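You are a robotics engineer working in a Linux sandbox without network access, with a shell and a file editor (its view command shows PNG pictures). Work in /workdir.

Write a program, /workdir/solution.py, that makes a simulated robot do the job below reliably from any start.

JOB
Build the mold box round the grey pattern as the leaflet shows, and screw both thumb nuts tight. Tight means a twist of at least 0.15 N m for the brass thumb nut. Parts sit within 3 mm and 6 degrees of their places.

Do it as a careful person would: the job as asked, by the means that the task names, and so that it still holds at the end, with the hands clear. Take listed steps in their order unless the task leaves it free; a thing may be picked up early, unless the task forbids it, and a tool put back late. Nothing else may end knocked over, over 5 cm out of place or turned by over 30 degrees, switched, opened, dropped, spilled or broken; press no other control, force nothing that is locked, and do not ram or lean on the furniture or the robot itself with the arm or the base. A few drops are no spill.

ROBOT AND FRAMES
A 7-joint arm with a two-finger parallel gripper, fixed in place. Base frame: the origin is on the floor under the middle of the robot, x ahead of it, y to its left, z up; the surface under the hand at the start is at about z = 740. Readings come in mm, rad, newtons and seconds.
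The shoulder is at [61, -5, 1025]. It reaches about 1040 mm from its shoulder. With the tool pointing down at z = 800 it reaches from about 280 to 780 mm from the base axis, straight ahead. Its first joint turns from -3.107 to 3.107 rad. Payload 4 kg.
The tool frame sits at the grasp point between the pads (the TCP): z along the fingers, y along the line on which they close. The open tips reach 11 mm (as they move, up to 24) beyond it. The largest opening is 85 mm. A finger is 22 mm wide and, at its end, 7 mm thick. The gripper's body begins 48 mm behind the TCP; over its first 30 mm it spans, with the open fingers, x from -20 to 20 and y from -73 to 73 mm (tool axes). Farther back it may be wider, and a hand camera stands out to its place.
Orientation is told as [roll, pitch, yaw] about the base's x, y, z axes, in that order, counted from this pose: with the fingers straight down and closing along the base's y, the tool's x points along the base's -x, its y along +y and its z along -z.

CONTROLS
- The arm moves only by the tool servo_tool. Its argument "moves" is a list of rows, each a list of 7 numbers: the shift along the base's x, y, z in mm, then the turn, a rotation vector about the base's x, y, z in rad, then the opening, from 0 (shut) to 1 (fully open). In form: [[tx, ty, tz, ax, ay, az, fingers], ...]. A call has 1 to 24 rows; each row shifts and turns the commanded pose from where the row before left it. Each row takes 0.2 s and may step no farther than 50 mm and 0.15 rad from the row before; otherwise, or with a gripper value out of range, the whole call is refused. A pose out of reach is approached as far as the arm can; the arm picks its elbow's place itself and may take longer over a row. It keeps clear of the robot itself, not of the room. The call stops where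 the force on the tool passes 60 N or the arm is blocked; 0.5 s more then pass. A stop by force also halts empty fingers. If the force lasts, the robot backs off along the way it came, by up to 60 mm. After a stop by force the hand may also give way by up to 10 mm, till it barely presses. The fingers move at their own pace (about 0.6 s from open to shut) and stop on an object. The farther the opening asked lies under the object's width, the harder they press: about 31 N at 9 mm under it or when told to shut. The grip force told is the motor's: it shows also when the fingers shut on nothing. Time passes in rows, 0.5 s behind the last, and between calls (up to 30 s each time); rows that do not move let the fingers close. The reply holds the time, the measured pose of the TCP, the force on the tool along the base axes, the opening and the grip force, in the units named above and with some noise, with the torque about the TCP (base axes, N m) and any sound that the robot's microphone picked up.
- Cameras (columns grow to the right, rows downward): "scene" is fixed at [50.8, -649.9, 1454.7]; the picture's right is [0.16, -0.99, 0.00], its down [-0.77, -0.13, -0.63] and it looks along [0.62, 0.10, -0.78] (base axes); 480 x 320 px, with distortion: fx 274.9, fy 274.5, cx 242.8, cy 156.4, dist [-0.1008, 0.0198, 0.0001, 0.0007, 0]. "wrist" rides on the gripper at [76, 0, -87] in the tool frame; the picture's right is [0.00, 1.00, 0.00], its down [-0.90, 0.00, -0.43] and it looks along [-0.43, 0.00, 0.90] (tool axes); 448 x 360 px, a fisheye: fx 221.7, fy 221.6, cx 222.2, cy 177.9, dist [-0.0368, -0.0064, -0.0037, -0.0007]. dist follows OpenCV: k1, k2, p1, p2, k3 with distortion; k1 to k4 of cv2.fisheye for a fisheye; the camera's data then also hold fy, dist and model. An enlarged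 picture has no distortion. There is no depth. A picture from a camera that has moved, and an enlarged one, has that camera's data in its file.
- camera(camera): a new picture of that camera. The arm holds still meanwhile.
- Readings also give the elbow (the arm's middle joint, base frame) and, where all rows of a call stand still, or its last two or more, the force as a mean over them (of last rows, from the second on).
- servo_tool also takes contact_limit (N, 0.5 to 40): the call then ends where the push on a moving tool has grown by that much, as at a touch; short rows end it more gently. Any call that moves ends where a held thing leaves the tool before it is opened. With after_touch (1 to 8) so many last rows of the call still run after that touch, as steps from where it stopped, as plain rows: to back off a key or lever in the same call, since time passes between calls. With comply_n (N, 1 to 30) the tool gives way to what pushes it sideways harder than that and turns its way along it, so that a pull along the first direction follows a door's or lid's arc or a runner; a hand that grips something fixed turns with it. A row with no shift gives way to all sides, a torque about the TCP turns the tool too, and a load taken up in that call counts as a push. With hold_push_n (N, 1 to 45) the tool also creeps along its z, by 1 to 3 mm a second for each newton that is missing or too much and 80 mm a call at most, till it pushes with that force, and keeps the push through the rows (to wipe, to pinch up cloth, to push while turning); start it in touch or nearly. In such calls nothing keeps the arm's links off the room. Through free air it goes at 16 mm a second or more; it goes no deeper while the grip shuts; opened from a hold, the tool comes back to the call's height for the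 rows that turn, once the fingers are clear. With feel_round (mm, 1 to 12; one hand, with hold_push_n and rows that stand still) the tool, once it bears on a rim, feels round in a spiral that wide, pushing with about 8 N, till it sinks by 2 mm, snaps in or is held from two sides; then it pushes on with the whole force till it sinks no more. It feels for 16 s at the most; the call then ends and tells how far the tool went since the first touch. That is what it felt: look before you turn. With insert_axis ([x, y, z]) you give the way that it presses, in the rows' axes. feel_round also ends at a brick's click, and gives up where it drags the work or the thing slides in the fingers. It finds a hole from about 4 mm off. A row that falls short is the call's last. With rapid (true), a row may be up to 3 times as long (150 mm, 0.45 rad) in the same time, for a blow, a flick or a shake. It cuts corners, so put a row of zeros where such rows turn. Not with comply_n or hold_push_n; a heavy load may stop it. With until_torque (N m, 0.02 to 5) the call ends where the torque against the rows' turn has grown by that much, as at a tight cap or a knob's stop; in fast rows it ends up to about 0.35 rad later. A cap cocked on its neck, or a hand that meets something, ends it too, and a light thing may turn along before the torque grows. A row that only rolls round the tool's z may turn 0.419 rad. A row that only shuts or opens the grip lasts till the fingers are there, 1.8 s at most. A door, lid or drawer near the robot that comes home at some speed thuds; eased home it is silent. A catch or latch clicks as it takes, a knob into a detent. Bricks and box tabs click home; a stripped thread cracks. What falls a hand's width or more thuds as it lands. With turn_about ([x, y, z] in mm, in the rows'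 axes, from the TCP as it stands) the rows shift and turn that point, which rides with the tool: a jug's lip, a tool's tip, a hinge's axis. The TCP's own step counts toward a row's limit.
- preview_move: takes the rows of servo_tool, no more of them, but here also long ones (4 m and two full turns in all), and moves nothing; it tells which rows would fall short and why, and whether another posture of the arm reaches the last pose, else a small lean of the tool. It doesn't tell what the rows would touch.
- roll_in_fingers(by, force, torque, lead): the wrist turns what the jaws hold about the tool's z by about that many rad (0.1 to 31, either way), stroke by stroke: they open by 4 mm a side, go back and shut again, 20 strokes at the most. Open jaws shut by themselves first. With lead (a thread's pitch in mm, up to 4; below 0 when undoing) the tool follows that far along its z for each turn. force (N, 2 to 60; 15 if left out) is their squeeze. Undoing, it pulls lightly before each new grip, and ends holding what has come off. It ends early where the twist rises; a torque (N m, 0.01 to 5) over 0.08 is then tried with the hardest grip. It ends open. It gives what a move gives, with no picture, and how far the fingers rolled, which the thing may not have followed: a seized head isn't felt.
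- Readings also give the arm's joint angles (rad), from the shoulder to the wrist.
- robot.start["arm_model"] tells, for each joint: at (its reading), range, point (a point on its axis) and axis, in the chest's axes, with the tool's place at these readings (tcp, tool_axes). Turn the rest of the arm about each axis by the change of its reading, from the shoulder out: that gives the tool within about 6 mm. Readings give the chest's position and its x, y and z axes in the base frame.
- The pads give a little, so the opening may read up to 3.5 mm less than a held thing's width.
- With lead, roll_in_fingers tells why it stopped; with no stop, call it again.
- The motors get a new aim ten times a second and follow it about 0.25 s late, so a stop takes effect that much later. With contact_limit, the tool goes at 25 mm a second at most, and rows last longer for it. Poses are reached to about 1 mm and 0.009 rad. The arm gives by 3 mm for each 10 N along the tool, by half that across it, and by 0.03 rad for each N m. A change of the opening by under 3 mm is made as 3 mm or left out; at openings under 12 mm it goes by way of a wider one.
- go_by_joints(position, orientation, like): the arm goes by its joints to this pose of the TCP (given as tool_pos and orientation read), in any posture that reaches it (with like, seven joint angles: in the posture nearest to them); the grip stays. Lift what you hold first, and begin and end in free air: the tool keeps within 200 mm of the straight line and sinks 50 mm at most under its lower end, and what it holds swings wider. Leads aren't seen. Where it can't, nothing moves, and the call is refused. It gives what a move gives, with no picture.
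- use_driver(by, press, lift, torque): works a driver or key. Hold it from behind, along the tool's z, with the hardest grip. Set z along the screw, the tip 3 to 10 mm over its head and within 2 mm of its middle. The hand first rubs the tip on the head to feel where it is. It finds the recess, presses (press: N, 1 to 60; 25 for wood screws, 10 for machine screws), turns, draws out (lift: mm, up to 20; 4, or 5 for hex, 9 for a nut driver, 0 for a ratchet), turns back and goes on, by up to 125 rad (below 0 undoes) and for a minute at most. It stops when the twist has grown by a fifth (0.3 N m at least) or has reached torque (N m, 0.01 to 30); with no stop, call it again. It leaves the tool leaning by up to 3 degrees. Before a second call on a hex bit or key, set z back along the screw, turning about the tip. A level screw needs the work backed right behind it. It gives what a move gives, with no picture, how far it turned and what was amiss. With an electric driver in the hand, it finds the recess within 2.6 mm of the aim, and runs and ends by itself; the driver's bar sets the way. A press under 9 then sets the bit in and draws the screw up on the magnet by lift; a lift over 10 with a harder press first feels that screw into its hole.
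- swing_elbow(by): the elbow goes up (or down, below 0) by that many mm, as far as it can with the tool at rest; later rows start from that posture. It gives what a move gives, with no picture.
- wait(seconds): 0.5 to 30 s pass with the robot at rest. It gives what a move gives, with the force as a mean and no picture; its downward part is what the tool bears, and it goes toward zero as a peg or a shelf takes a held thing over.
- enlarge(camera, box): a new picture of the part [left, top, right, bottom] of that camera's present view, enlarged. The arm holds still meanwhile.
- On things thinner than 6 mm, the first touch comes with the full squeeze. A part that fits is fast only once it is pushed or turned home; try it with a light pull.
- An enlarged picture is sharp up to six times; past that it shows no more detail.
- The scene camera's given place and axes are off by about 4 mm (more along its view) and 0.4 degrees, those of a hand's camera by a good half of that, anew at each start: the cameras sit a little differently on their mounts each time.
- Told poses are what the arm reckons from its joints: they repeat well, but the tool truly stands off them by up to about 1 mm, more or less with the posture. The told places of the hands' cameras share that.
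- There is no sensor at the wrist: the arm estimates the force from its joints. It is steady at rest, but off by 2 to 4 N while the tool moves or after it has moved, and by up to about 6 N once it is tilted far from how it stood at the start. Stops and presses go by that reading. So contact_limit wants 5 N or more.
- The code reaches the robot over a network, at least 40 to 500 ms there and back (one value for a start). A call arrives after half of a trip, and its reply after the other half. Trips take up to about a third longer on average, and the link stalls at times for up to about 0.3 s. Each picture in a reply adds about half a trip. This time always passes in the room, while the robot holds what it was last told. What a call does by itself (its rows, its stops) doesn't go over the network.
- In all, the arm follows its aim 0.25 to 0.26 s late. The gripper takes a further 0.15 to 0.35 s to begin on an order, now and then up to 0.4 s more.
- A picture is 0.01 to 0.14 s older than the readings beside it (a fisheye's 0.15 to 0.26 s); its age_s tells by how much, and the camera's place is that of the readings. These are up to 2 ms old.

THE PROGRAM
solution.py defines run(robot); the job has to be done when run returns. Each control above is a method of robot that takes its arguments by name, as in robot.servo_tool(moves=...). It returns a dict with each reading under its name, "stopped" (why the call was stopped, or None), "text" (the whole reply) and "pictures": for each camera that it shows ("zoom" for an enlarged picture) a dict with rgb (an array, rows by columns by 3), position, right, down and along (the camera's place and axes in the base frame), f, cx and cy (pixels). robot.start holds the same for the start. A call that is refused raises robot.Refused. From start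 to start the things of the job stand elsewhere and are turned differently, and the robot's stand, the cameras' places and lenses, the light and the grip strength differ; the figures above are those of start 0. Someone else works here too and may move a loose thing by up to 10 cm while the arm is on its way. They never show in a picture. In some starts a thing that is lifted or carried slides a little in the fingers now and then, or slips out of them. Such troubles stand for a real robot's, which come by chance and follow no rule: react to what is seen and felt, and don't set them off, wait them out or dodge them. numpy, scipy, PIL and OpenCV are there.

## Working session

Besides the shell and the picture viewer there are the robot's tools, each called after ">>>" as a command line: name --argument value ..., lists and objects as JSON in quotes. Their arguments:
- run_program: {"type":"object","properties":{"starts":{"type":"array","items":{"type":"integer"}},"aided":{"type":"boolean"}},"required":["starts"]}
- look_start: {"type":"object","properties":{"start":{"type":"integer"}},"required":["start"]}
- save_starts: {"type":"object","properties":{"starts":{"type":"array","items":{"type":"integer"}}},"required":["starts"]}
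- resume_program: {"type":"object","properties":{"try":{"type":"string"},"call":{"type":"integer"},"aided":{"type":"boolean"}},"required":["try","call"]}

Start 0 reads:
t: 0.0
tool_pos: [482.5, -138.8, 1025.6]
orientation: [0.0, 0.0, 0.0]
force: [0.0, 0.0, 0.0]
ft_torque: [0.0, 0.0, 0.0]
grip_width: 85.1
grip_force: 0.1
joint angles: [0.237, 0.412, 0.827, 1.524, -0.309, 1.342, -2.522]
elbow: [229.9, 32.9, 1408.0]
chest position: [0.0, 0.0, 1025.0]
chest axes: [[1.0, 0.0, 0.0], [0.0, 1.0, 0.0], [0.0, 0.0, 1.0]]
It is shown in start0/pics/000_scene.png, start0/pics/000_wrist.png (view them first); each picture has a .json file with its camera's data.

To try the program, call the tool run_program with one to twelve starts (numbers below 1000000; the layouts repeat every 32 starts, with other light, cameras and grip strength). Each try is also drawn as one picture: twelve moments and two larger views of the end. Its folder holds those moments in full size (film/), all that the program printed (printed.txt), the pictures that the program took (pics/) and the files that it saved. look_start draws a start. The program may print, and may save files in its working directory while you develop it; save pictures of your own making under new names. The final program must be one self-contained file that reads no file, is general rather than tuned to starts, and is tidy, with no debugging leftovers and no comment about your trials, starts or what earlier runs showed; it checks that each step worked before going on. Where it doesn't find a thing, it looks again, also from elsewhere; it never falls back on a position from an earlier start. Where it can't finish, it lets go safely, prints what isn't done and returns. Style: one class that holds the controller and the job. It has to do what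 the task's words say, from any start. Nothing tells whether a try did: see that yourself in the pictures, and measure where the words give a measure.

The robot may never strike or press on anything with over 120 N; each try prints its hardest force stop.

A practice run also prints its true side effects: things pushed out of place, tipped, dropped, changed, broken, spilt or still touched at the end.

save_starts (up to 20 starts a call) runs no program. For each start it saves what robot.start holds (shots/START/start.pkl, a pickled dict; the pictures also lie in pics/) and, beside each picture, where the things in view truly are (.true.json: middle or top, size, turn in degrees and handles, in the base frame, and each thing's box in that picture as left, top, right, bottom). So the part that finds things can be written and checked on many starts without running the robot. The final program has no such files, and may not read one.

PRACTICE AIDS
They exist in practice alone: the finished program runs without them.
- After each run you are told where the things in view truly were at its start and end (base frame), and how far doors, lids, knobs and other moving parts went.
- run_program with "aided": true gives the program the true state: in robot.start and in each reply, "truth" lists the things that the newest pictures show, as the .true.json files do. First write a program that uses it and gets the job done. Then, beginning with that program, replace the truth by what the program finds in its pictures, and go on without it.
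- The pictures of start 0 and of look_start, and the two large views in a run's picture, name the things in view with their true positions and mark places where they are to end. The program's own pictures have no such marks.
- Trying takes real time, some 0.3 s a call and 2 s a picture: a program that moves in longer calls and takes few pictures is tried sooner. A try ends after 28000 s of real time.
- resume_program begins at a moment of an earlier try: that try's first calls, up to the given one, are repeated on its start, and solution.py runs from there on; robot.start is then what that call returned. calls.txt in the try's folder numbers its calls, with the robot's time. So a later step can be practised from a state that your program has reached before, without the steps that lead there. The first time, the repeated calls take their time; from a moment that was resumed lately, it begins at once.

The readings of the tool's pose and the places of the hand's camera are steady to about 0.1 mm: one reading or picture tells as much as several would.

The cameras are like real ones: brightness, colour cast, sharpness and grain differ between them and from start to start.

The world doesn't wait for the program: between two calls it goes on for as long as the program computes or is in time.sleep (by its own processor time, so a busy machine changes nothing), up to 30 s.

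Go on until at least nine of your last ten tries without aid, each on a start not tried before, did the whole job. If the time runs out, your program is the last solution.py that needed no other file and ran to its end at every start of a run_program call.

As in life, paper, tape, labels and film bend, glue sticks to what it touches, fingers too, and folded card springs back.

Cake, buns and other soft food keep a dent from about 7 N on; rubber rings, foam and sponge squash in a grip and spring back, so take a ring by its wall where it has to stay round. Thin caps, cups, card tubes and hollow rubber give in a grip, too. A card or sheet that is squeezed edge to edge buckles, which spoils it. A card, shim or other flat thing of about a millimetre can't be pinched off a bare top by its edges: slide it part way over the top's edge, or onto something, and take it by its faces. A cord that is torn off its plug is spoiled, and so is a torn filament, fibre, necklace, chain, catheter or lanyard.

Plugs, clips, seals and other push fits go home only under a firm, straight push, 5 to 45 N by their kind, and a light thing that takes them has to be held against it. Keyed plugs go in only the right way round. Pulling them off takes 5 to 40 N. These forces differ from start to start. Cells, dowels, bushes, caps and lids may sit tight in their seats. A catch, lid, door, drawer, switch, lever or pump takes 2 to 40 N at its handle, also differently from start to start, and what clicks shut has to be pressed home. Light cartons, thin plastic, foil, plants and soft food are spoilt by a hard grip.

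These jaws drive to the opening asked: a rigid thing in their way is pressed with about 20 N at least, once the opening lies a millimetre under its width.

```bash
cd /workdir; ls -laR . | head -50; cat start0/pics/*.json; nproc; python3 -V; pip list 2>/dev/null | head -50
```

```text
.:
total 16
drwxr-xr-x  4 agent agent 4096 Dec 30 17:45 .
drwxr-xr-x 22 root  root  4096 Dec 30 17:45 ..
drwxr-xr-x  2 agent agent 4096 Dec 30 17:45 pics
drwxr-xr-x  3 agent agent 4096 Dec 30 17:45 start0

./pics:
total 8
drwxr-xr-x 2 agent agent 4096 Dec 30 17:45 .
drwxr-xr-x 4 agent agent 4096 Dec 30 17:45 ..

./start0:
total 12
drwxr-xr-x 3 agent agent 4096 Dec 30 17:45 .
drwxr-xr-x 4 agent agent 4096 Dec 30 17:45 ..
drwxr-xr-x 2 agent agent 4096 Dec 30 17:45 pics

./start0/pics:
total 504
drwxr-xr-x 2 agent agent   4096 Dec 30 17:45 .
drwxr-xr-x 3 agent agent   4096 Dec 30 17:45 ..
-rw-r--r-- 1 agent agent    274 Jan  1  1970 000_scene.json
-rw-r--r-- 1 agent agent 254832 Jan  1  1970 000_scene.png
-rw-r--r-- 1 agent agent    275 Jan  1  1970 000_wrist.json
-rw-r--r-- 1 agent agent 240111 Jan  1  1970 000_wrist.png
{"position": [50.8, -649.9, 1454.7], "right": [0.1626, -0.9867, 0.0], "down": [-0.7654, -0.1261, -0.6311], "along": [0.6227, 0.1026, -0.7757], "f": 274.9, "cx": 242.8, "cy": 156.4, "fy": 274.5, "dist": [-0.1008, 0.0198, 0.0001, 0.0007, 0], "model": "radial", "age_s": 0.118}{"position": [407.2, -138.5, 1113.3], "right": [-0.0002, 1.0, -0.0003], "down": [0.9031, 0.0004, 0.4294], "along": [0.4294, -0.0001, -0.9031], "f": 221.7, "cx": 222.2, "cy": 177.9, "fy": 221.6, "dist": [-0.0368, -0.0064, -0.0037, -0.0007], "model": "fisheye", "age_s": 0.214}2
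Python 3.13.15
```

View /workdir/start0/pics/000_scene.png

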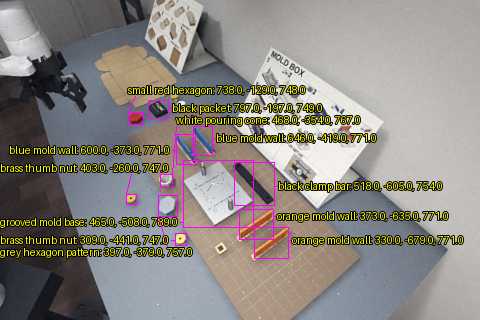

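View /workdir/start0/pics/000_wrist.png

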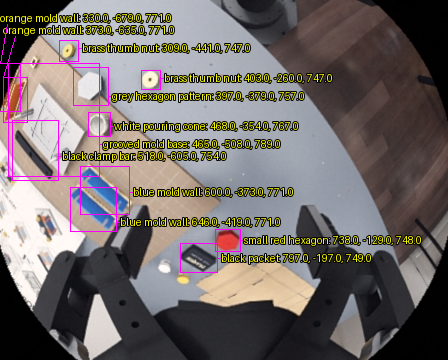

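>>> save_starts --starts '[0,1,2,3,4,5,6,7,8,9,10,11,12,13,14,15]'

```text
shots/0: start.pkl, pics/000_scene.true.json, pics/000_wrist.true.json
shots/1: start.pkl, pics/000_scene.true.json, pics/000_wrist.true.json
shots/2: start.pkl, pics/000_scene.true.json, pics/000_wrist.true.json
shots/3: start.pkl, pics/000_scene.true.json, pics/000_wrist.true.json
shots/4: start.pkl, pics/000_scene.true.json, pics/000_wrist.true.json
shots/5: start.pkl, pics/000_scene.true.json, pics/000_wrist.true.json
shots/6: start.pkl, pics/000_scene.true.json, pics/000_wrist.true.json
shots/7: start.pkl, pics/000_scene.true.json, pics/000_wrist.true.json
shots/8: start.pkl, pics/000_scene.true.json, pics/000_wrist.true.json
shots/9: start.pkl, pics/000_scene.true.json, pics/000_wrist.true.json
shots/10: start.pkl, pics/000_scene.true.json, pics/000_wrist.true.json
shots/11: start.pkl, pics/000_scene.true.json, pics/000_wrist.true.json
shots/12: start.pkl, pics/000_scene.true.json, pics/000_wrist.true.json
shots/13: start.pkl, pics/000_scene.true.json, pics/000_wrist.true.json
shots/14: start.pkl, pics/000_scene.true.json, pics/000_wrist.true.json
shots/15: start.pkl, pics/000_scene.true.json, pics/000_wrist.true.json
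```

```bash
cd /workdir; cat > solution.py <<'E'
def run(robot):
    print({k:v for k,v in robot.start.items() if k!='pictures'})
    for box in ([250,40,400,220],[260,45,340,125],[310,70,390,150],[255,100,335,180],[290,130,370,210],[175,150,255,230],[170,115,230,175],[225,200,305,270],[150,165,210,255],[225,150,285,210]):
        r=robot.enlarge(camera='scene',box=box)
        print(r['text'])
E
python3 -c "import cv2,scipy,numpy;print(cv2.__version__,scipy.__version__,numpy.__version__)"; python3 -c "import matplotlib" ; python3 -c "import torch"; which gcc g++; free -g
```

```text
4.12.0 1.16.1 2.3.5
               total        used        free      shared  buff/cache   available
Mem:               3           0           3           0           0           3
Swap:              0           0           0Traceback (most recent call last):
  File "<string>", line 1, in <module>
    import matplotlib
ModuleNotFoundError: No module named 'matplotlib'
Traceback (most recent call last):
  File "<string>", line 1, in <module>
    import torch
ModuleNotFoundError: No module named 'torch'
which: no gcc in (/usr/local/sbin:/usr/local/bin:/usr/sbin:/usr/bin:/sbin:/bin)
which: no g++ in (/usr/local/sbin:/usr/local/bin:/usr/sbin:/usr/bin:/sbin:/bin)
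```

>>> run_program --starts '[0]' --aided true

```text
start 0: the program ran to its end; ended at 5 s after 10 calls; force stops 0; side effects: none; picture: runs/002_start0/film.png
truly, at the start (base frame, mm): grooved mold base middle [465.0, -508.0, 789.0], turned -135.0 degrees; grey hexagon pattern middle [397.0, -379.0, 757.0], turned 124.0 degrees; blue mold wall middle [600.0, -373.0, 771.0], turned -135.0 degrees; orange mold wall middle [373.0, -635.0, 771.0], turned -45.0 degrees; blue mold wall middle [646.0, -419.0, 771.0], turned -135.0 degrees; orange mold wall middle [330.0, -679.0, 771.0], turned -45.0 degrees; black clamp bar middle [518.0, -605.0, 754.0], turned -135.0 degrees; white pouring cone middle [468.0, -354.0, 767.0], turned -112.0 degrees; brass thumb nut middle [403.0, -260.0, 747.0], turned -98.0 degrees; brass thumb nut middle [309.0, -441.0, 747.0], turned 58.0 degrees; small red hexagon middle [738.0, -129.0, 748.0], turned -135.0 degrees; black packet middle [797.0, -197.0, 749.0], turned -132.0 degrees
truly, at the end (base frame, mm): grooved mold base middle [465.0, -508.0, 789.0], turned -135.0 degrees; grey hexagon pattern middle [397.0, -379.0, 757.0], turned 124.0 degrees; blue mold wall middle [600.0, -373.0, 771.0], turned -135.0 degrees; orange mold wall middle [373.0, -635.0, 771.0], turned -45.0 degrees; blue mold wall middle [646.0, -419.0, 771.0], turned -135.0 degrees; orange mold wall middle [330.0, -679.0, 771.0], turned -45.0 degrees; black clamp bar middle [518.0, -605.0, 754.0], turned -135.0 degrees; white pouring cone middle [468.0, -354.0, 767.0], turned -112.0 degrees; brass thumb nut middle [403.0, -260.0, 747.0], turned -98.0 degrees; brass thumb nut middle [309.0, -441.0, 747.0], turned 58.0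 degrees; small red hexagon middle [738.0, -129.0, 748.0], turned -135.0 degrees; black packet middle [797.0, -197.0, 749.0], turned -132.0 degrees
-635.0, 771.0], 'size': [106.0, 5.0, 44.0], 'yaw': -45.0, 'tilt': 0, 'foot_top_z': [749.0, 793.0]}, {'name': 'blue mold wall', 'centre': [646.0, -419.0, 771.0], 'size': [112.0, 5.0, 44.0], 'yaw': -135.0, 'tilt': 0, 'foot_top_z': [749.0, 793.0]}, {'name': 'orange mold wall', 'centre': [330.0, -679.0, 771.0], 'size': [106.0, 5.0, 44.0], 'yaw': -45.0, 'tilt': 0, 'foot_top_z': [749.0, 793.0]}, {'name': 'black clamp bar', 'centre': [518.0, -605.0, 754.0], 'size': [170.0, 24.0, 10.0], 'yaw': -135.0, 'tilt': 0, 'foot_top_z': [749.0, 759.0]}, {'name': 'white pouring cone', 'centre': [468.0, -354.0, 767.0], 'size': [36.0, 34.0, 36.0], 'yaw': -112.0, 'tilt': 0, 'foot_top_z': [749.0, 785.0]}, {'name': 'brass thumb nut', 'centre': [403.0, -260.0, 747.0], 'size': [28.0, 28.0, 14.0], 'yaw': -98.0, 'tilt': 0, 'foot_top_z': [740.0, 754.0]}, {'name': 'brass thumb nut', 'centre': [309.0, -441.0, 747.0], 'size': [28.0, 28.0, 14.0], 'yaw': 58.0, 'tilt': 0, 'foot_top_z': [740.0, 754.0]}, {'name': 'small red hexagon', 'centre': [738.0, -129.0, 748.0], 'size': [54.0, 47.0, 17.0], 'yaw': -135.0, 'tilt': 0, 'foot_top_z': [740.0, 757.0]}, {'name': 'black packet', 'centre': [797.0, -197.0, 749.0], 'size': [70.0, 50.0, 18.0], 'yaw': -132.0, 'tilt': 0, 'foot_top_z': [740.0, 758.0]}], 'arm_model': {'at': [0.23667, 0.41277, 0.82781, 1.52315, -0.30805, 1.34146, -2.522], 'range': [[-3.05433, 3.05433], [-2.19911, 2.19911], [-3.05433, 3.05433], [0.03491, 2.53073], [-3.05433, 3.05433], [-2.04204, 2.04204], [-3.05433, 3.05433]], 'point': [[60.0, 0.0, -128.4], [61.3, -5.2, 0.0], [144.8, 8.4, 192.7], [230.0, 33.4, 383.5], [398.4, -79.3, 334.3], [482.5, -139.0, 310.2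], [482.6, -138.9, 142.7]], 'axis': [[0.0, 0.0, 1.0], [-0.2345, 0.9721, 0.0], [-0.3899, -0.0941, -0.916], [0.4971, 0.8159, -0.2954], [-0.7928, 0.5654, 0.2274], [0.5806, 0.8142, -0.0001], [0.0001, 0.0001, 1.0]], 'slides': [False, False, False, False, False, False, False], 'tcp': [482.6, -138.9, 0.7], 'tool_axes': [[-1.0, 0.0, 0.0001], [0.0, 1.0, -0.0001], [-0.0001, -0.0001, -1.0]]}}
1.69 times; it has an f, cx and cy of its own
3.84 times; it has an f, cx and cy of its own
3.83 times; it has an f, cx and cy of its own
3.93 times; it has an f, cx and cy of its own
3.90 times; it has an f, cx and cy of its own
3.94 times; it has an f, cx and cy of its own
5.27 times; it has an f, cx and cy of its own
4.41 times; it has an f, cx and cy of its own
3.46 times; it has an f, cx and cy of its own
5.30 times; it has an f, cx and cy of its own
```

```bash
cd /workdir; ls -R runs | head -60; cat runs/002_start0/printed.txt | head -c 5000; cat runs/002_start0/calls.txt; cat shots/0/pics/000_scene.true.json; cat runs/002_start0/pics/001*.json
```

```text
runs:
002_start0

runs/002_start0:
calls.txt
film
film.png
pics
printed.txt
solution.py

runs/002_start0/film:
00_0s.png
01_0s.png
02_0s.png
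03_5s.png
04_5s.png
05_5s.png
06_5s.png
07_5s.png
08_5s.png
09_5s.png
10_5s.png
11_5s.png

runs/002_start0/pics:
000_scene.json
000_scene.png
000_wrist.json
000_wrist.png
001_zoom.json
001_zoom.png
002_zoom.json
002_zoom.png
003_zoom.json
003_zoom.png
004_zoom.json
004_zoom.png
005_zoom.json
005_zoom.png
006_zoom.json
006_zoom.png
007_zoom.json
007_zoom.png
008_zoom.json
008_zoom.png
009_zoom.json
009_zoom.png
010_zoom.json
010_zoom.png
{'stopped': None, 'text': 't: 0.0\ntool_pos: [482.5, -138.8, 1025.6]\norientation: [0.0, 0.0, 0.0]\nforce: [0.0, 0.0, 0.0]\nft_torque: [0.0, 0.0, 0.0]\ngrip_width: 85.1\ngrip_force: 0.1\njoint angles: [0.237, 0.412, 0.827, 1.524, -0.309, 1.342, -2.522]\nelbow: [229.9, 32.9, 1408.0]\nchest position: [0.0, 0.0, 1025.0]\nchest axes: [[1.0, 0.0, 0.0], [0.0, 1.0, 0.0], [0.0, 0.0, 1.0]]', 't': 0.0, 'tool_pos': [482.5, -138.8, 1025.6], 'orientation': [0.0, 0.0, 0.0], 'force': [0.0, 0.0, 0.0], 'ft_torque': [0.0, 0.0, 0.0], 'grip_width': 85.1, 'grip_force': 0.1, 'joint angles': [0.237, 0.412, 0.827, 1.524, -0.309, 1.342, -2.522], 'elbow': [229.9, 32.9, 1408.0], 'chest position': [0.0, 0.0, 1025.0], 'chest axes': [[1.0, 0.0, 0.0], [0.0, 1.0, 0.0], [0.0, 0.0, 1.0]], 'truth': [{'name': 'grooved mold base', 'centre': [465.0, -508.0, 789.0], 'size': [176.0, 128.0, 80.0], 'yaw': -135.0, 'tilt': 0, 'foot_top_z': [749.0, 829.0]}, {'name': 'grey hexagon pattern', 'centre': [397.0, -379.0, 757.0], 'size': [56.0, 48.0, 17.0], 'yaw': 124.0, 'tilt': 19, 'foot_top_z': [738.0, 775.0]}, {'name': 'blue mold wall', 'centre': [600.0, -373.0, 771.0], 'size': [112.0, 5.0, 44.0], 'yaw': -135.0, 'tilt': 0, 'foot_top_z': [749.0, 793.0]}, {'name': 'orange mold wall', 'centre': [373.0, -635.0, 771.0], 'size': [106.0, 5.0, 44.0], 'yaw': -45.0, 'tilt': 0, 'foot_top_z': [749.0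, 793.0]}, {'name': 'blue mold wall', 'centre': [646.0, -419.0, 771.0], 'size': [112.0, 5.0, 44.0], 'yaw': -135.0, 'tilt': 0, 'foot_top_z': [749.0, 793.0]}, {'name': 'orange mold wall', 'centre': [330.0, -679.0, 771.0], 'size': [106.0, 5.0, 44.0], 'yaw': -45.0, 'tilt': 0, 'foot_top_z': [749.0, 793.0]}, {'name': 'black clamp bar', 'centre': [518.0, -605.0, 754.0], 'size': [170.0, 24.0, 10.0], 'yaw': -135.0, 'tilt': 0, 'foot_top_z': [749.0, 759.0]}, {'name': 'white pouring cone', 'centre': [468.0, -354.0, 767.0], 'size': [36.0, 34.0, 36.0], 'yaw': -112.0, 'tilt': 0, 'foot_top_z': [749.0, 785.0]}, {'name': 'brass thumb nut', 'centre': [403.0, -260.0, 747.0], 'size': [28.0, 28.0, 14.0], 'yaw': -98.0, 'tilt': 0, 'foot_top_z': [740.0, 754.0]}, {'name': 'brass thumb nut', 'centre': [309.0, -441.0, 747.0], 'size': [28.0, 28.0, 14.0], 'yaw': 58.0, 'tilt': 0, 'foot_top_z': [740.0, 754.0]}, {'name': 'small red hexagon', 'centre': [738.0, -129.0, 748.0], 'size': [54.0, 47.0, 17.0], 'yaw': -135.0, 'tilt': 0, 'foot_top_z': [740.0, 757.0]}, {'name': 'black packet', 'centre': [797.0, -197.0, 749.0], 'size': [70.0, 50.0, 18.0], 'yaw': -132.0, 'tilt': 0, 'foot_top_z': [740.0, 758.0]}], 'arm_model': {'at': [0.23667, 0.41277, 0.82781, 1.52315, -0.30805, 1.34146, -2.522], 'range': [[-3.05433, 3.05433], [-2.19911, 2.19911], [-3.05433, 3.05433], [0.03491, 2.53073], [-3.05433, 3.05433], [-2.04204, 2.04204], [-3.05433, 3.05433]], 'point': [[60.0, 0.0, -128.4], [61.3, -5.2, 0.0], [144.8, 8.4, 192.7], [230.0, 33.4, 383.5], [398.4, -79.3, 334.3], [482.5, -139.0, 310.2], [482.6, -138.9, 142.7]], 'axis': [[0.0, 0.0, 1.0], [-0.2345, 0.9721, 0.0], [-0.3899, -0.0941, -0.916], [0.4971, 0.8159, -0.2954], [-0.7928, 0.5654, 0.2274], [0.5806, 0.8142, -0.0001], [0.0001, 0.0001, 1.0]], 'slides': [False, False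, False, False, False, False, False], 'tcp': [482.6, -138.9, 0.7], 'tool_axes': [[-1.0, 0.0, 0.0001], [0.0, 1.0, -0.0001], [-0.0001, -0.0001, -1.0]]}}
1.69 times; it has an f, cx and cy of its own
3.84 times; it has an f, cx and cy of its own
3.83 times; it has an f, cx and cy of its own
3.93 times; it has an f, cx and cy of its own
3.90 times; it has an f, cx and cy of its own
3.94 times; it has an f, cx and cy of its own
5.27 times; it has an f, cx and cy of its own
4.41 times; it has an f, cx and cy of its own
3.46 times; it has an f, cx and cy of its own
5.30 times; it has an f, cx and cy of its own
1 0.2 s enlarge
2 0.7 s enlarge
3 1.2 s enlarge
4 1.7 s enlarge
5 2.2 s enlarge
6 2.8 s enlarge
7 3.4 s enlarge
8 4.0 s enlarge
9 4.5 s enlarge
10 5.1 s enlarge
{"time_s": 0.0, "things": [{"name": "grooved mold base", "centre": [465.0, -508.0, 789.0], "size": [176.0, 128.0, 80.0], "yaw": -135.0, "tilt": 0, "foot_top_z": [749.0, 829.0], "box": [183, 160, 253, 227]}, {"name": "grey hexagon pattern", "centre": [397.0, -379.0, 757.0], "size": [56.0, 48.0, 17.0], "yaw": 124.0, "tilt": 19, "foot_top_z": [738.0, 775.0], "box": [158, 195, 177, 216]}, {"name": "blue mold wall", "centre": [600.0, -373.0, 771.0], "size": [112.0, 5.0, 44.0], "yaw": -135.0, "tilt": 0, "foot_top_z": [749.0, 793.0], "box": [176, 134, 195, 164]}, {"name": "orange mold wall", "centre": [373.0, -635.0, 771.0], "size": [106.0, 5.0, 44.0], "yaw": -45.0, "tilt": 0, "foot_top_z": [749.0, 793.0], "box": [239, 209, 273, 239]}, {"name": "blue mold wall", "centre": [646.0, -419.0, 771.0], "size": [112.0, 5.0, 44.0], "yaw": -135.0, "tilt": 0, "foot_top_z": [749.0, 793.0], "box": [193, 126, 212, 155]}, {"name": "orange mold wall", "centre": [330.0, -679.0, 771.0], "size": [106.0, 5.0, 44.0], "yaw": -45.0, "tilt": 0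, "foot_top_z": [749.0, 793.0], "box": [254, 227, 288, 258]}, {"name": "black clamp bar", "centre": [518.0, -605.0, 754.0], "size": [170.0, 24.0, 10.0], "yaw": -135.0, "tilt": 0, "foot_top_z": [749.0, 759.0], "box": [234, 162, 274, 205]}, {"name": "white pouring cone", "centre": [468.0, -354.0, 767.0], "size": [36.0, 34.0, 36.0], "yaw": -112.0, "tilt": 0, "foot_top_z": [749.0, 785.0], "box": [160, 174, 172, 187]}, {"name": "brass thumb nut", "centre": [403.0, -260.0, 747.0], "size": [28.0, 28.0, 14.0], "yaw": -98.0, "tilt": 0, "foot_top_z": [740.0, 754.0], "box": [126, 194, 136, 204]}, {"name": "brass thumb nut", "centre": [309.0, -441.0, 747.0], "size": [28.0, 28.0, 14.0], "yaw": 58.0, "tilt": 0, "foot_top_z": [740.0, 754.0], "box": [175, 233, 186, 245]}, {"name": "small red hexagon", "centre": [738.0, -129.0, 748.0], "size": [54.0, 47.0, 17.0], "yaw": -135.0, "tilt": 0, "foot_top_z": [740.0, 757.0], "box": [128, 112, 143, 124]}, {"name": "black packet", "centre": [797.0, -197.0, 749.0], "size": [70.0, 50.0, 18.0], "yaw": -132.0, "tilt": 0, "foot_top_z": [740.0, 758.0], "box": [148, 100, 168, 118]}]}{"position": [50.8, -649.9, 1454.7], "right": [0.1626, -0.9867, 0.0], "down": [-0.7654, -0.1261, -0.6311], "along": [0.6227, 0.1026, -0.7757], "f": 465.9, "cx": 93.7, "cy": 207.8, "age_s": 0.109}
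```

View /workdir/runs/002_start0/pics/001_zoom.png

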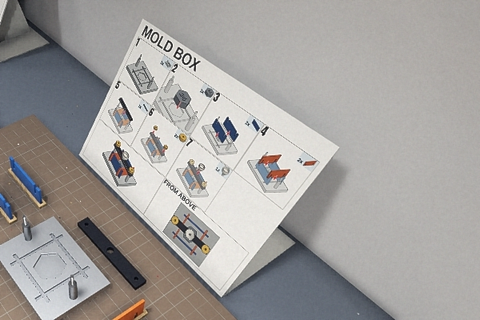

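View /workdir/runs/002_start0/film.png

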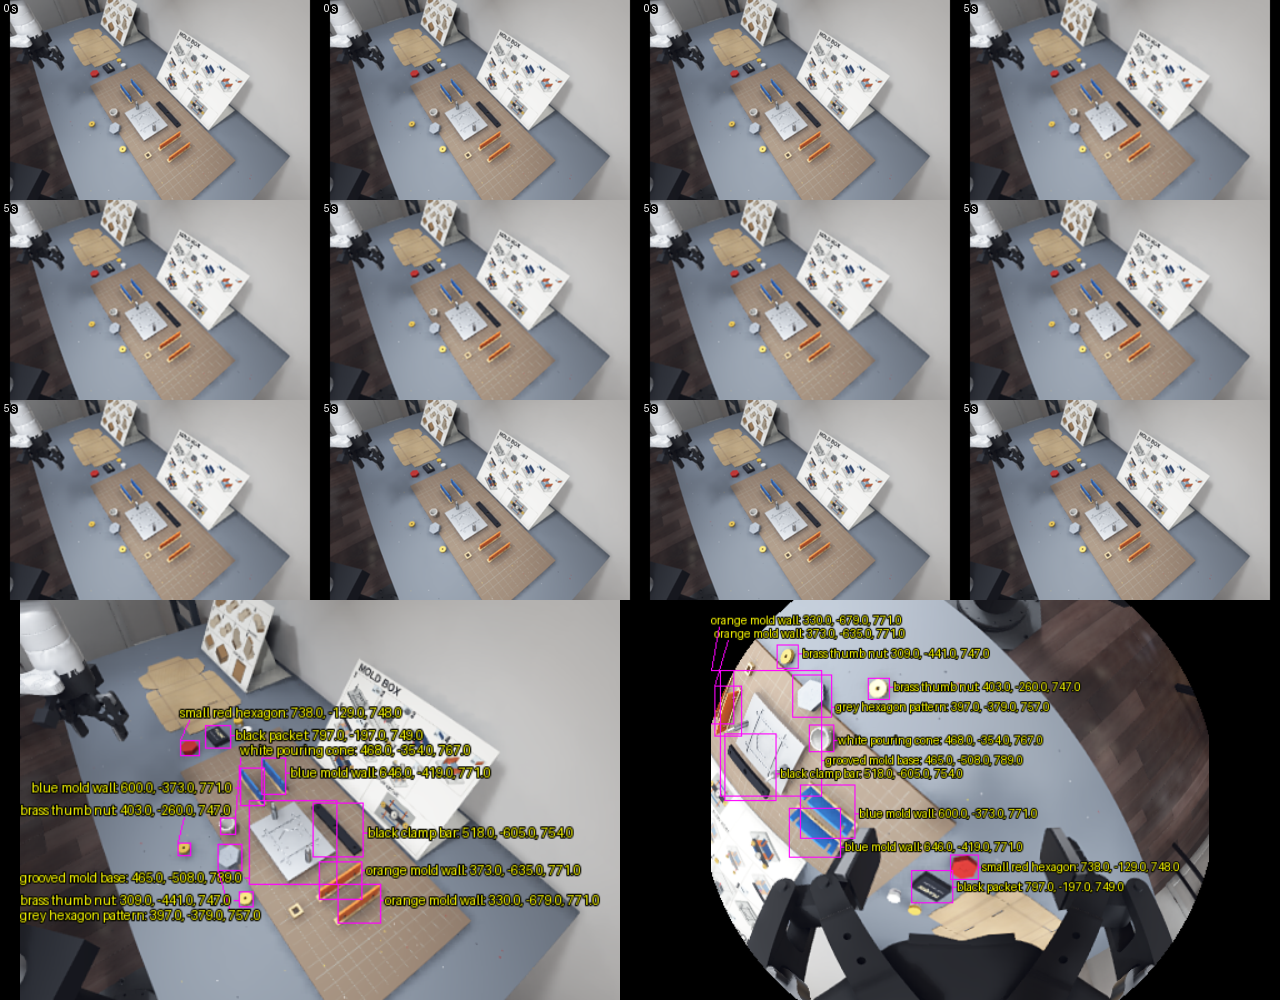

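```bash
cd /workdir; cat > mont.py <<'E'
import sys
from PIL import Image, ImageDraw
def mont(files,out,cols=3,scale=1.0,label=True):
    ims=[Image.open(f).convert('RGB') for f in files]
    ims=[i.resize((int(i.width*scale),int(i.height*scale)),Image.BICUBIC) for i in ims]
    w=max(i.width for i in ims);h=max(i.height for i in ims)
    rows=(len(ims)+cols-1)//cols
    M=Image.new('RGB',(w*cols,h*rows))
    for k,i in enumerate(ims):
        if label: ImageDraw.Draw(i).text((2,2),'/'.join(files[k].split('/')[-3:]),fill=(255,0,255))
        M.paste(i,((k%cols)*w,(k//cols)*h))
    M.save(out)
if __name__=='__main__':
    mont(sys.argv[4:],sys.argv[1],int(sys.argv[2]),float(sys.argv[3]))
E
python3 mont.py /tmp/m.png 3 1.4 runs/002_start0/pics/00[2-9]_zoom.png runs/002_start0/pics/010_zoom.png
```

```text
(no output)
```

View /tmp/m.png

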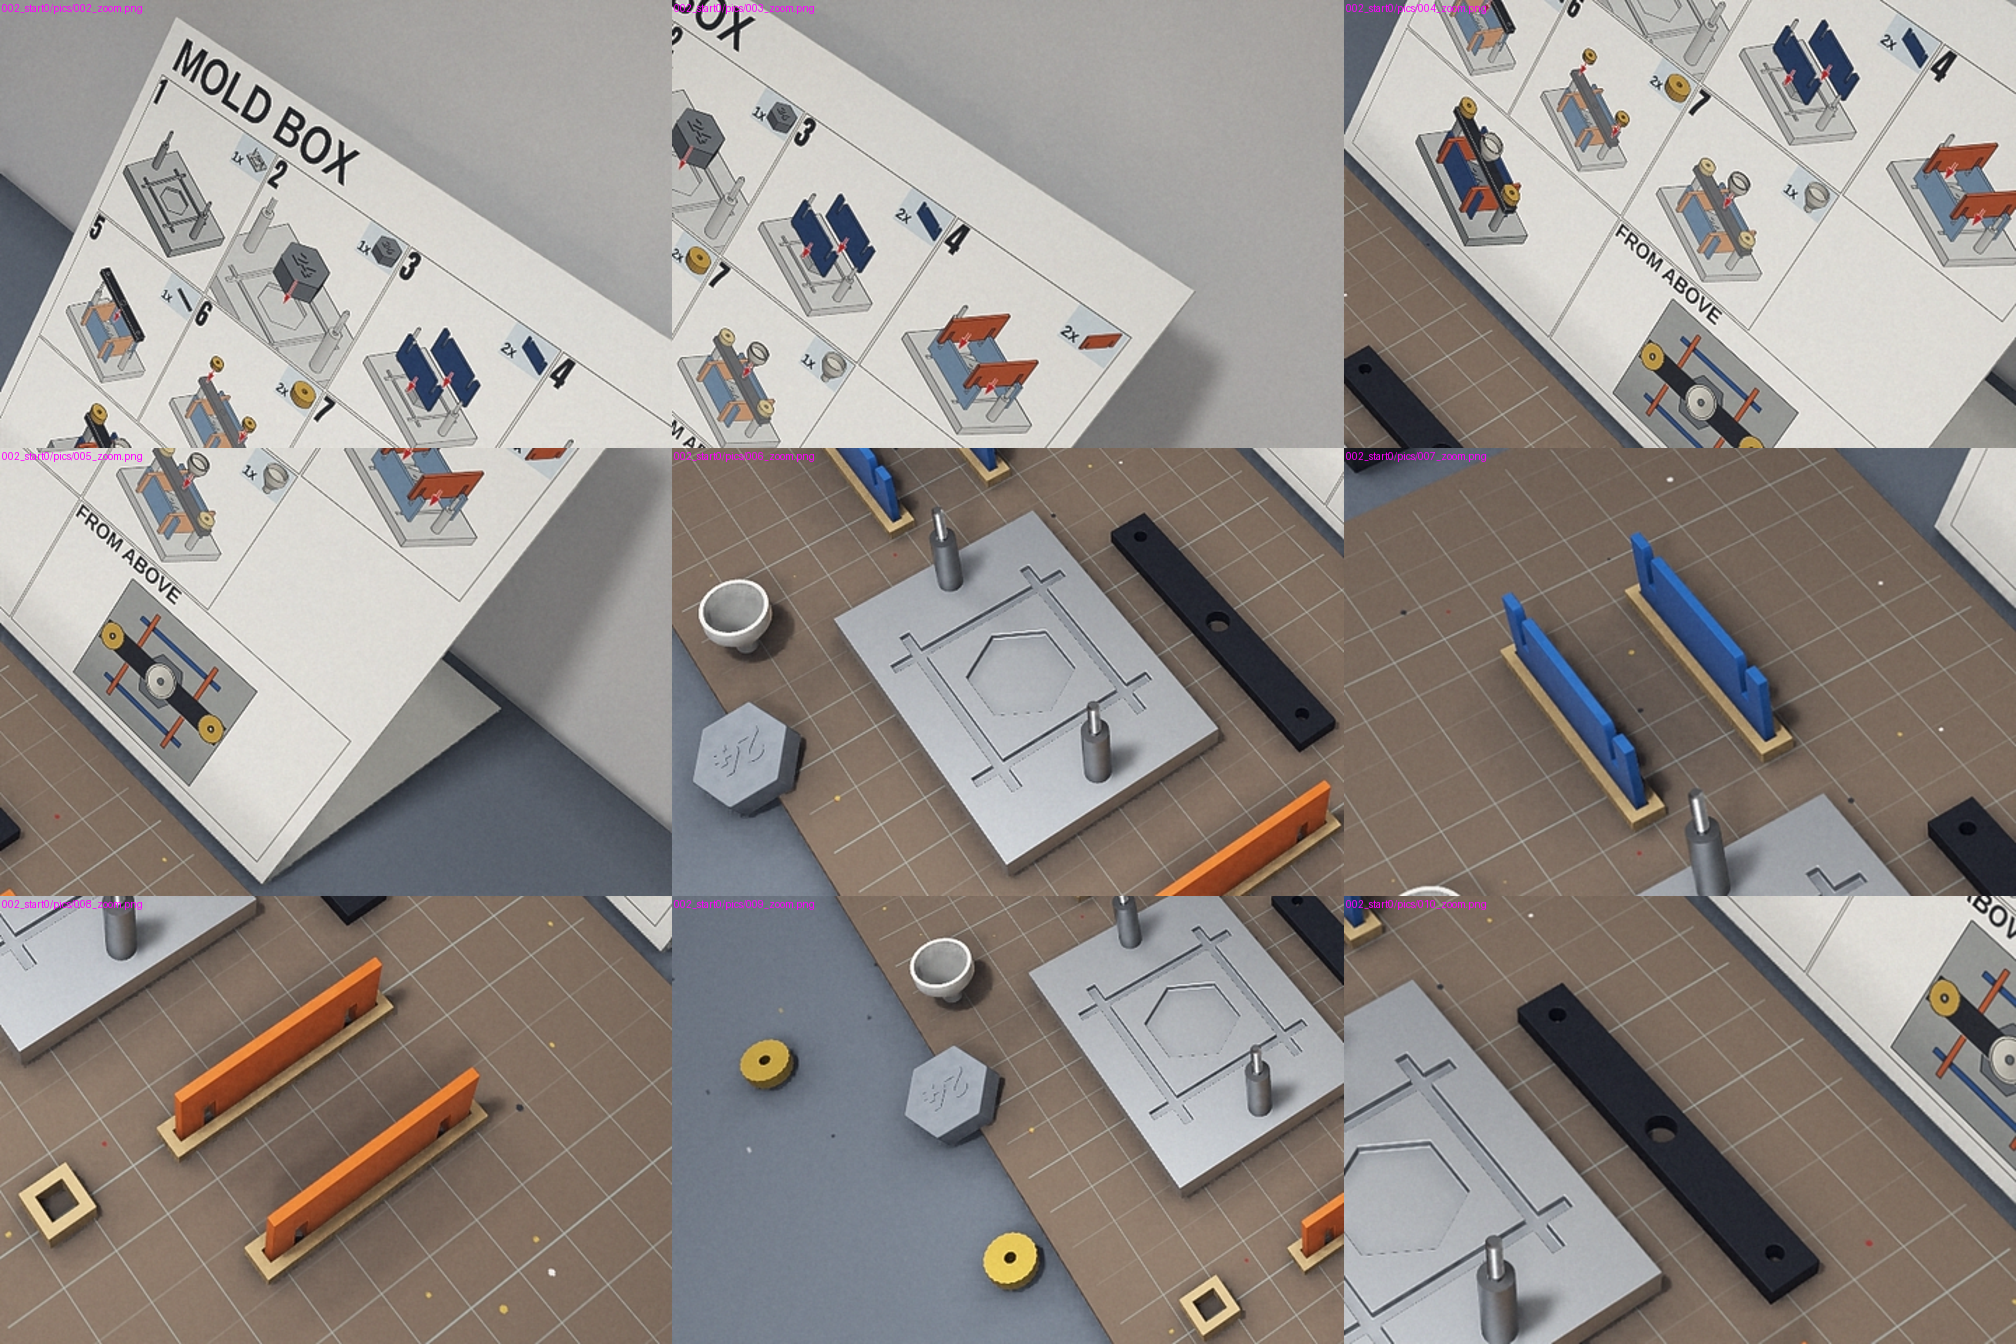

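```bash
cd /workdir; python3 mont.py /tmp/m.png 4 1.0 $(for i in $(seq 0 15); do echo shots/$i/pics/000_scene.png; done); cat > tr.py <<'E'
import json,sys,pickle
for s in map(int,sys.argv[1:]):
    d={}
    st=pickle.load(open(f'shots/{s}/start.pkl','rb'))
    print('start',s,st['tool_pos'],st['orientation'],st['chest position'],st['pictures']['scene']['position'],st['joint angles'])
    for t in json.load(open(f'shots/{s}/pics/000_scene.true.json'))['things']:
        print('   ',t['name'],t['centre'],t['size'],t['yaw'],t['tilt'],t['foot_top_z'])
E
python3 tr.py 1 2 3 4 5 6 7
```

```text
start 1 [519.2, -161.0, 1012.1] [0.0, 0.0, -0.002] [0.2, -0.1, 1024.8] [  50.3 -499.4 1455.1] [0.093, 0.503, 0.705, 1.405, -0.326, 1.353, -2.522]
    grooved mold base [438.0, -452.0, 789.0] [176.0, 128.0, 80.0] 66.0 0 [749.0, 829.0]
    grey hexagon pattern [571.0, -269.0, 757.0] [56.0, 48.0, 17.0] 55.0 0 [749.0, 766.0]
    blue mold wall [600.0, -303.0, 771.0] [112.0, 5.0, 44.0] -135.0 0 [749.0, 793.0]
    orange mold wall [373.0, -564.0, 771.0] [106.0, 5.0, 44.0] -45.0 0 [749.0, 793.0]
    blue mold wall [646.0, -349.0, 771.0] [112.0, 5.0, 44.0] -135.0 0 [749.0, 793.0]
    orange mold wall [330.0, -608.0, 771.0] [106.0, 5.0, 44.0] -45.0 0 [749.0, 793.0]
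    black clamp bar [340.0, -682.0, 754.0] [170.0, 24.0, 10.0] 146.0 0 [749.0, 759.0]
    white pouring cone [256.0, -400.0, 758.0] [36.0, 34.0, 36.0] -121.0 0 [740.0, 776.0]
    brass thumb nut [310.0, -252.0, 747.0] [28.0, 28.0, 14.0] 103.0 0 [740.0, 754.0]
    brass thumb nut [625.0, -231.0, 756.0] [28.0, 28.0, 14.0] 35.0 0 [749.0, 763.0]
    small red hexagon [738.0, -59.0, 748.0] [54.0, 47.0, 17.0] -135.0 0 [740.0, 757.0]
    black packet [797.0, -127.0, 749.0] [70.0, 50.0, 18.0] -132.0 0 [740.0, 758.0]
    brown project board [486.0, -458.0, 750.0] [760.0, 330.0, 20.0] -135.0 0 [740.0, 760.0]
    white tub [830.0, -214.0, 751.0] [30.0, 30.0, 22.0] -135.0 0 [740.0, 762.0]
    gold tub [873.0, -171.0, 751.0] [30.0, 30.0, 22.0] -135.0 0 [740.0, 762.0]
start 2 [458.0, 37.4, 1058.9] [0.0, 0.001, 0.0] [-0.2, 0.0, 1024.7] [ 219.8  649.1 1454.9] [-0.656, 0.405, -1.091, 1.538, 0.36, 1.421, 2.686]
    grooved mold base [638.0, 20.0, 789.0] [176.0, 128.0, 80.0] -90.0 0 [749.0, 829.0]
    grey hexagon pattern [477.0, 241.0, 748.0] [56.0, 48.0, 17.0] 149.0 0 [740.0, 757.0]
    blue mold wall [638.0, 210.0, 771.0] [112.0, 5.0, 44.0] -90.0 0 [749.0, 793.0]
    orange mold wall [663.0, -135.0, 771.0] [106.0, 5.0, 44.0] 0.0 0 [749.0, 793.0]
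    blue mold wall [703.0, 210.0, 771.0] [112.0, 5.0, 44.0] -90.0 0 [749.0, 793.0]
    orange mold wall [663.0, -197.0, 771.0] [106.0, 5.0, 44.0] 0.0 0 [749.0, 793.0]
    black clamp bar [765.0, 5.0, 754.0] [170.0, 24.0, 10.0] -112.0 0 [749.0, 759.0]
    white pouring cone [490.0, -39.0, 752.0] [36.0, 34.0, 36.0] 44.0 66 [723.0, 782.0]
    brass thumb nut [504.0, 156.0, 756.0] [28.0, 28.0, 14.0] 79.0 0 [749.0, 763.0]
    brass thumb nut [497.0, -134.0, 752.0] [28.0, 28.0, 14.0] 60.0 54 [732.0, 772.0]
    brown project board [668.0, 20.0, 750.0] [760.0, 330.0, 20.0] -90.0 0 [740.0, 760.0]
start 3 [102.3, -477.7, 1013.4] [0.0, -0.002, 0.002] [-0.2, 0.1, 1024.8] [ 399.2 -650.1 1294.8] [-1.473, 0.433, 0.021, 1.408, -0.01, 1.3, -1.646]
    grooved mold base [20.0, -638.0, 789.0] [176.0, 128.0, 80.0] -180.0 0 [749.0, 829.0]
    grey hexagon pattern [-79.0, -420.0, 748.0] [56.0, 48.0, 17.0] -38.0 0 [740.0, 757.0]
    blue mold wall [210.0, -638.0, 771.0] [112.0, 5.0, 44.0] -180.0 0 [749.0, 793.0]
    orange mold wall [-135.0, -663.0, 771.0] [106.0, 5.0, 44.0] -90.0 0 [749.0, 793.0]
    blue mold wall [210.0, -703.0, 771.0] [112.0, 5.0, 44.0] -180.0 0 [749.0, 793.0]
    orange mold wall [-197.0, -663.0, 771.0] [106.0, 5.0, 44.0] -90.0 0 [749.0, 793.0]
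    black clamp bar [61.0, -796.0, 754.0] [170.0, 24.0, 10.0] -175.0 0 [749.0, 759.0]
    white pouring cone [-16.0, -529.0, 767.0] [36.0, 34.0, 36.0] 50.0 0 [749.0, 785.0]
    brass thumb nut [265.0, -552.0, 756.0] [28.0, 28.0, 14.0] 74.0 0 [749.0, 763.0]
    brass thumb nut [177.0, -504.0, 756.0] [28.0, 28.0, 14.0] 6.0 0 [749.0, 763.0]
    brown project board [20.0, -668.0, 750.0] [760.0, 330.0, 20.0] -180.0 0 [740.0, 760.0]
start 4 [159.1, -452.6, 1011.1] [0.0, 0.0, 0.0] [0.0, -0.0, 1025.0] [ 399.7 -649.4 1294.7] [-1.344, 0.396, 0.021, 1.471, -0.009, 1.272, -1.775]
    grooved mold base [70.0, -638.0, 789.0] [176.0, 128.0, 80.0] -180.0 0 [749.0, 829.0]
    grey hexagon pattern [277.0, -513.0, 757.0] [56.0, 48.0, 17.0] 103.0 0 [749.0, 766.0]
    blue mold wall [260.0, -638.0, 771.0] [112.0, 5.0, 44.0] -180.0 0 [749.0, 793.0]
    orange mold wall [-85.0, -663.0, 771.0] [106.0, 5.0, 44.0] -90.0 0 [749.0, 793.0]
    blue mold wall [260.0, -703.0, 771.0] [112.0, 5.0, 44.0] -180.0 0 [749.0, 793.0]
    orange mold wall [-147.0, -663.0, 771.0] [106.0, 5.0, 44.0] -90.0 0 [749.0, 793.0]
    black clamp bar [99.0, -776.0, 754.0] [170.0, 24.0, 10.0] -160.0 0 [749.0, 759.0]
    white pouring cone [-22.0, -427.0, 758.0] [36.0, 34.0, 36.0] -120.0 0 [740.0, 776.0]
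    brass thumb nut [89.0, -431.0, 747.0] [28.0, 28.0, 14.0] 41.0 0 [740.0, 754.0]
    brass thumb nut [-142.0, -548.0, 756.0] [28.0, 28.0, 14.0] -122.0 0 [749.0, 763.0]
    brown project board [70.0, -668.0, 750.0] [760.0, 330.0, 20.0] -180.0 0 [740.0, 760.0]
start 5 [255.1, -382.6, 1083.7] [0.0, 0.0, 0.002] [-0.1, -0.1, 1024.8] [  50.8 -649.7 1294.9] [-1.103, 0.283, 0.0, 1.403, 0.0, 1.457, -2.037]
    grooved mold base [395.0, -508.0, 789.0] [176.0, 128.0, 80.0] -135.0 0 [749.0, 829.0]
    grey hexagon pattern [170.0, -471.0, 748.0] [56.0, 48.0, 17.0] -140.0 0 [740.0, 757.0]
    blue mold wall [529.0, -373.0, 771.0] [112.0, 5.0, 44.0] -135.0 0 [749.0, 793.0]
    orange mold wall [303.0, -635.0, 771.0] [106.0, 5.0, 44.0] -45.0 0 [749.0, 793.0]
    blue mold wall [575.0, -419.0, 771.0] [112.0, 5.0, 44.0] -135.0 0 [749.0, 793.0]
    orange mold wall [259.0, -679.0, 771.0] [106.0, 5.0, 44.0] -45.0 0 [749.0, 793.0]
    black clamp bar [436.0, -641.0, 754.0] [170.0, 24.0, 10.0] 36.0 0 [749.0, 759.0]
    white pouring cone [281.0, -359.0, 758.0] [36.0, 34.0, 36.0] 160.0 0 [740.0, 776.0]
    brass thumb nut [477.0, -289.0, 756.0] [28.0, 28.0, 14.0] 168.0 0 [749.0, 763.0]
    brass thumb nut [416.0, -221.0, 747.0] [28.0, 28.0, 14.0] 25.0 0 [740.0, 754.0]
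    brown project board [416.0, -529.0, 750.0] [760.0, 330.0, 20.0] -135.0 0 [740.0, 760.0]
start 6 [307.5, -341.3, 1073.7] [0.0, 0.002, 0.0] [0.0, -0.2, 1024.9] [  50.1 -649.6 1454.5] [-0.942, 0.267, 0.005, 1.456, 0.0, 1.421, -2.194]
    grooved mold base [70.0, -638.0, 789.0] [176.0, 128.0, 80.0] -180.0 0 [749.0, 829.0]
    grey hexagon pattern [144.0, -426.0, 748.0] [56.0, 48.0, 17.0] -45.0 0 [740.0, 757.0]
    blue mold wall [260.0, -638.0, 771.0] [112.0, 5.0, 44.0] -180.0 0 [749.0, 793.0]
    orange mold wall [-85.0, -663.0, 771.0] [106.0, 5.0, 44.0] -90.0 0 [749.0, 793.0]
    blue mold wall [260.0, -703.0, 771.0] [112.0, 5.0, 44.0] -180.0 0 [749.0, 793.0]
    orange mold wall [-147.0, -663.0, 771.0] [106.0, 5.0, 44.0] -90.0 0 [749.0, 793.0]
    black clamp bar [25.0, -791.0, 754.0] [170.0, 24.0, 10.0] 1.0 0 [749.0, 759.0]
    white pouring cone [-53.0, -461.0, 758.0] [36.0, 34.0, 36.0] 61.0 0 [740.0, 776.0]
    brass thumb nut [322.0, -571.0, 756.0] [28.0, 28.0, 14.0] 90.0 0 [749.0, 763.0]
    brass thumb nut [-108.0, -544.0, 756.0] [28.0, 28.0, 14.0] -167.0 0 [749.0, 763.0]
start 7 [454.2, -174.0, 1083.1] [0.0, 0.0, 0.0] [-0.0, -0.0, 1024.8] [  50.7 -499.7 1294.8] [-0.002, 0.305, 0.586, 1.415, -0.168, 1.47, -2.557]
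    grooved mold base [395.0, -508.0, 789.0] [176.0, 128.0, 80.0] -135.0 0 [749.0, 829.0]
    grey hexagon pattern [236.0, -375.0, 748.0] [56.0, 48.0, 17.0] 71.0 0 [740.0, 757.0]
    blue mold wall [529.0, -373.0, 771.0] [112.0, 5.0, 44.0] -135.0 0 [749.0, 793.0]
    orange mold wall [303.0, -635.0, 771.0] [106.0, 5.0, 44.0] -45.0 0 [749.0, 793.0]
    blue mold wall [575.0, -419.0, 771.0] [112.0, 5.0, 44.0] -135.0 0 [749.0, 793.0]
    orange mold wall [259.0, -679.0, 771.0] [106.0, 5.0, 44.0] -45.0 0 [749.0, 793.0]
    black clamp bar [479.0, -578.0, 754.0] [170.0, 24.0, 10.0] 32.0 0 [749.0, 759.0]
    white pouring cone [360.0, -312.0, 752.0] [36.0, 34.0, 36.0] -56.0 65 [724.0, 780.0]
    brass thumb nut [448.0, -390.0, 756.0] [28.0, 28.0, 14.0] 34.0 0 [749.0, 763.0]
    brass thumb nut [135.0, -561.0, 749.0] [28.0, 28.0, 14.0] 55.0 14 [738.0, 759.0]
    small red hexagon [667.0, -129.0, 748.0] [54.0, 47.0, 17.0] -135.0 0 [740.0, 757.0]
    black packet [726.0, -197.0, 749.0] [70.0, 50.0, 18.0] -132.0 0 [740.0, 758.0]
```

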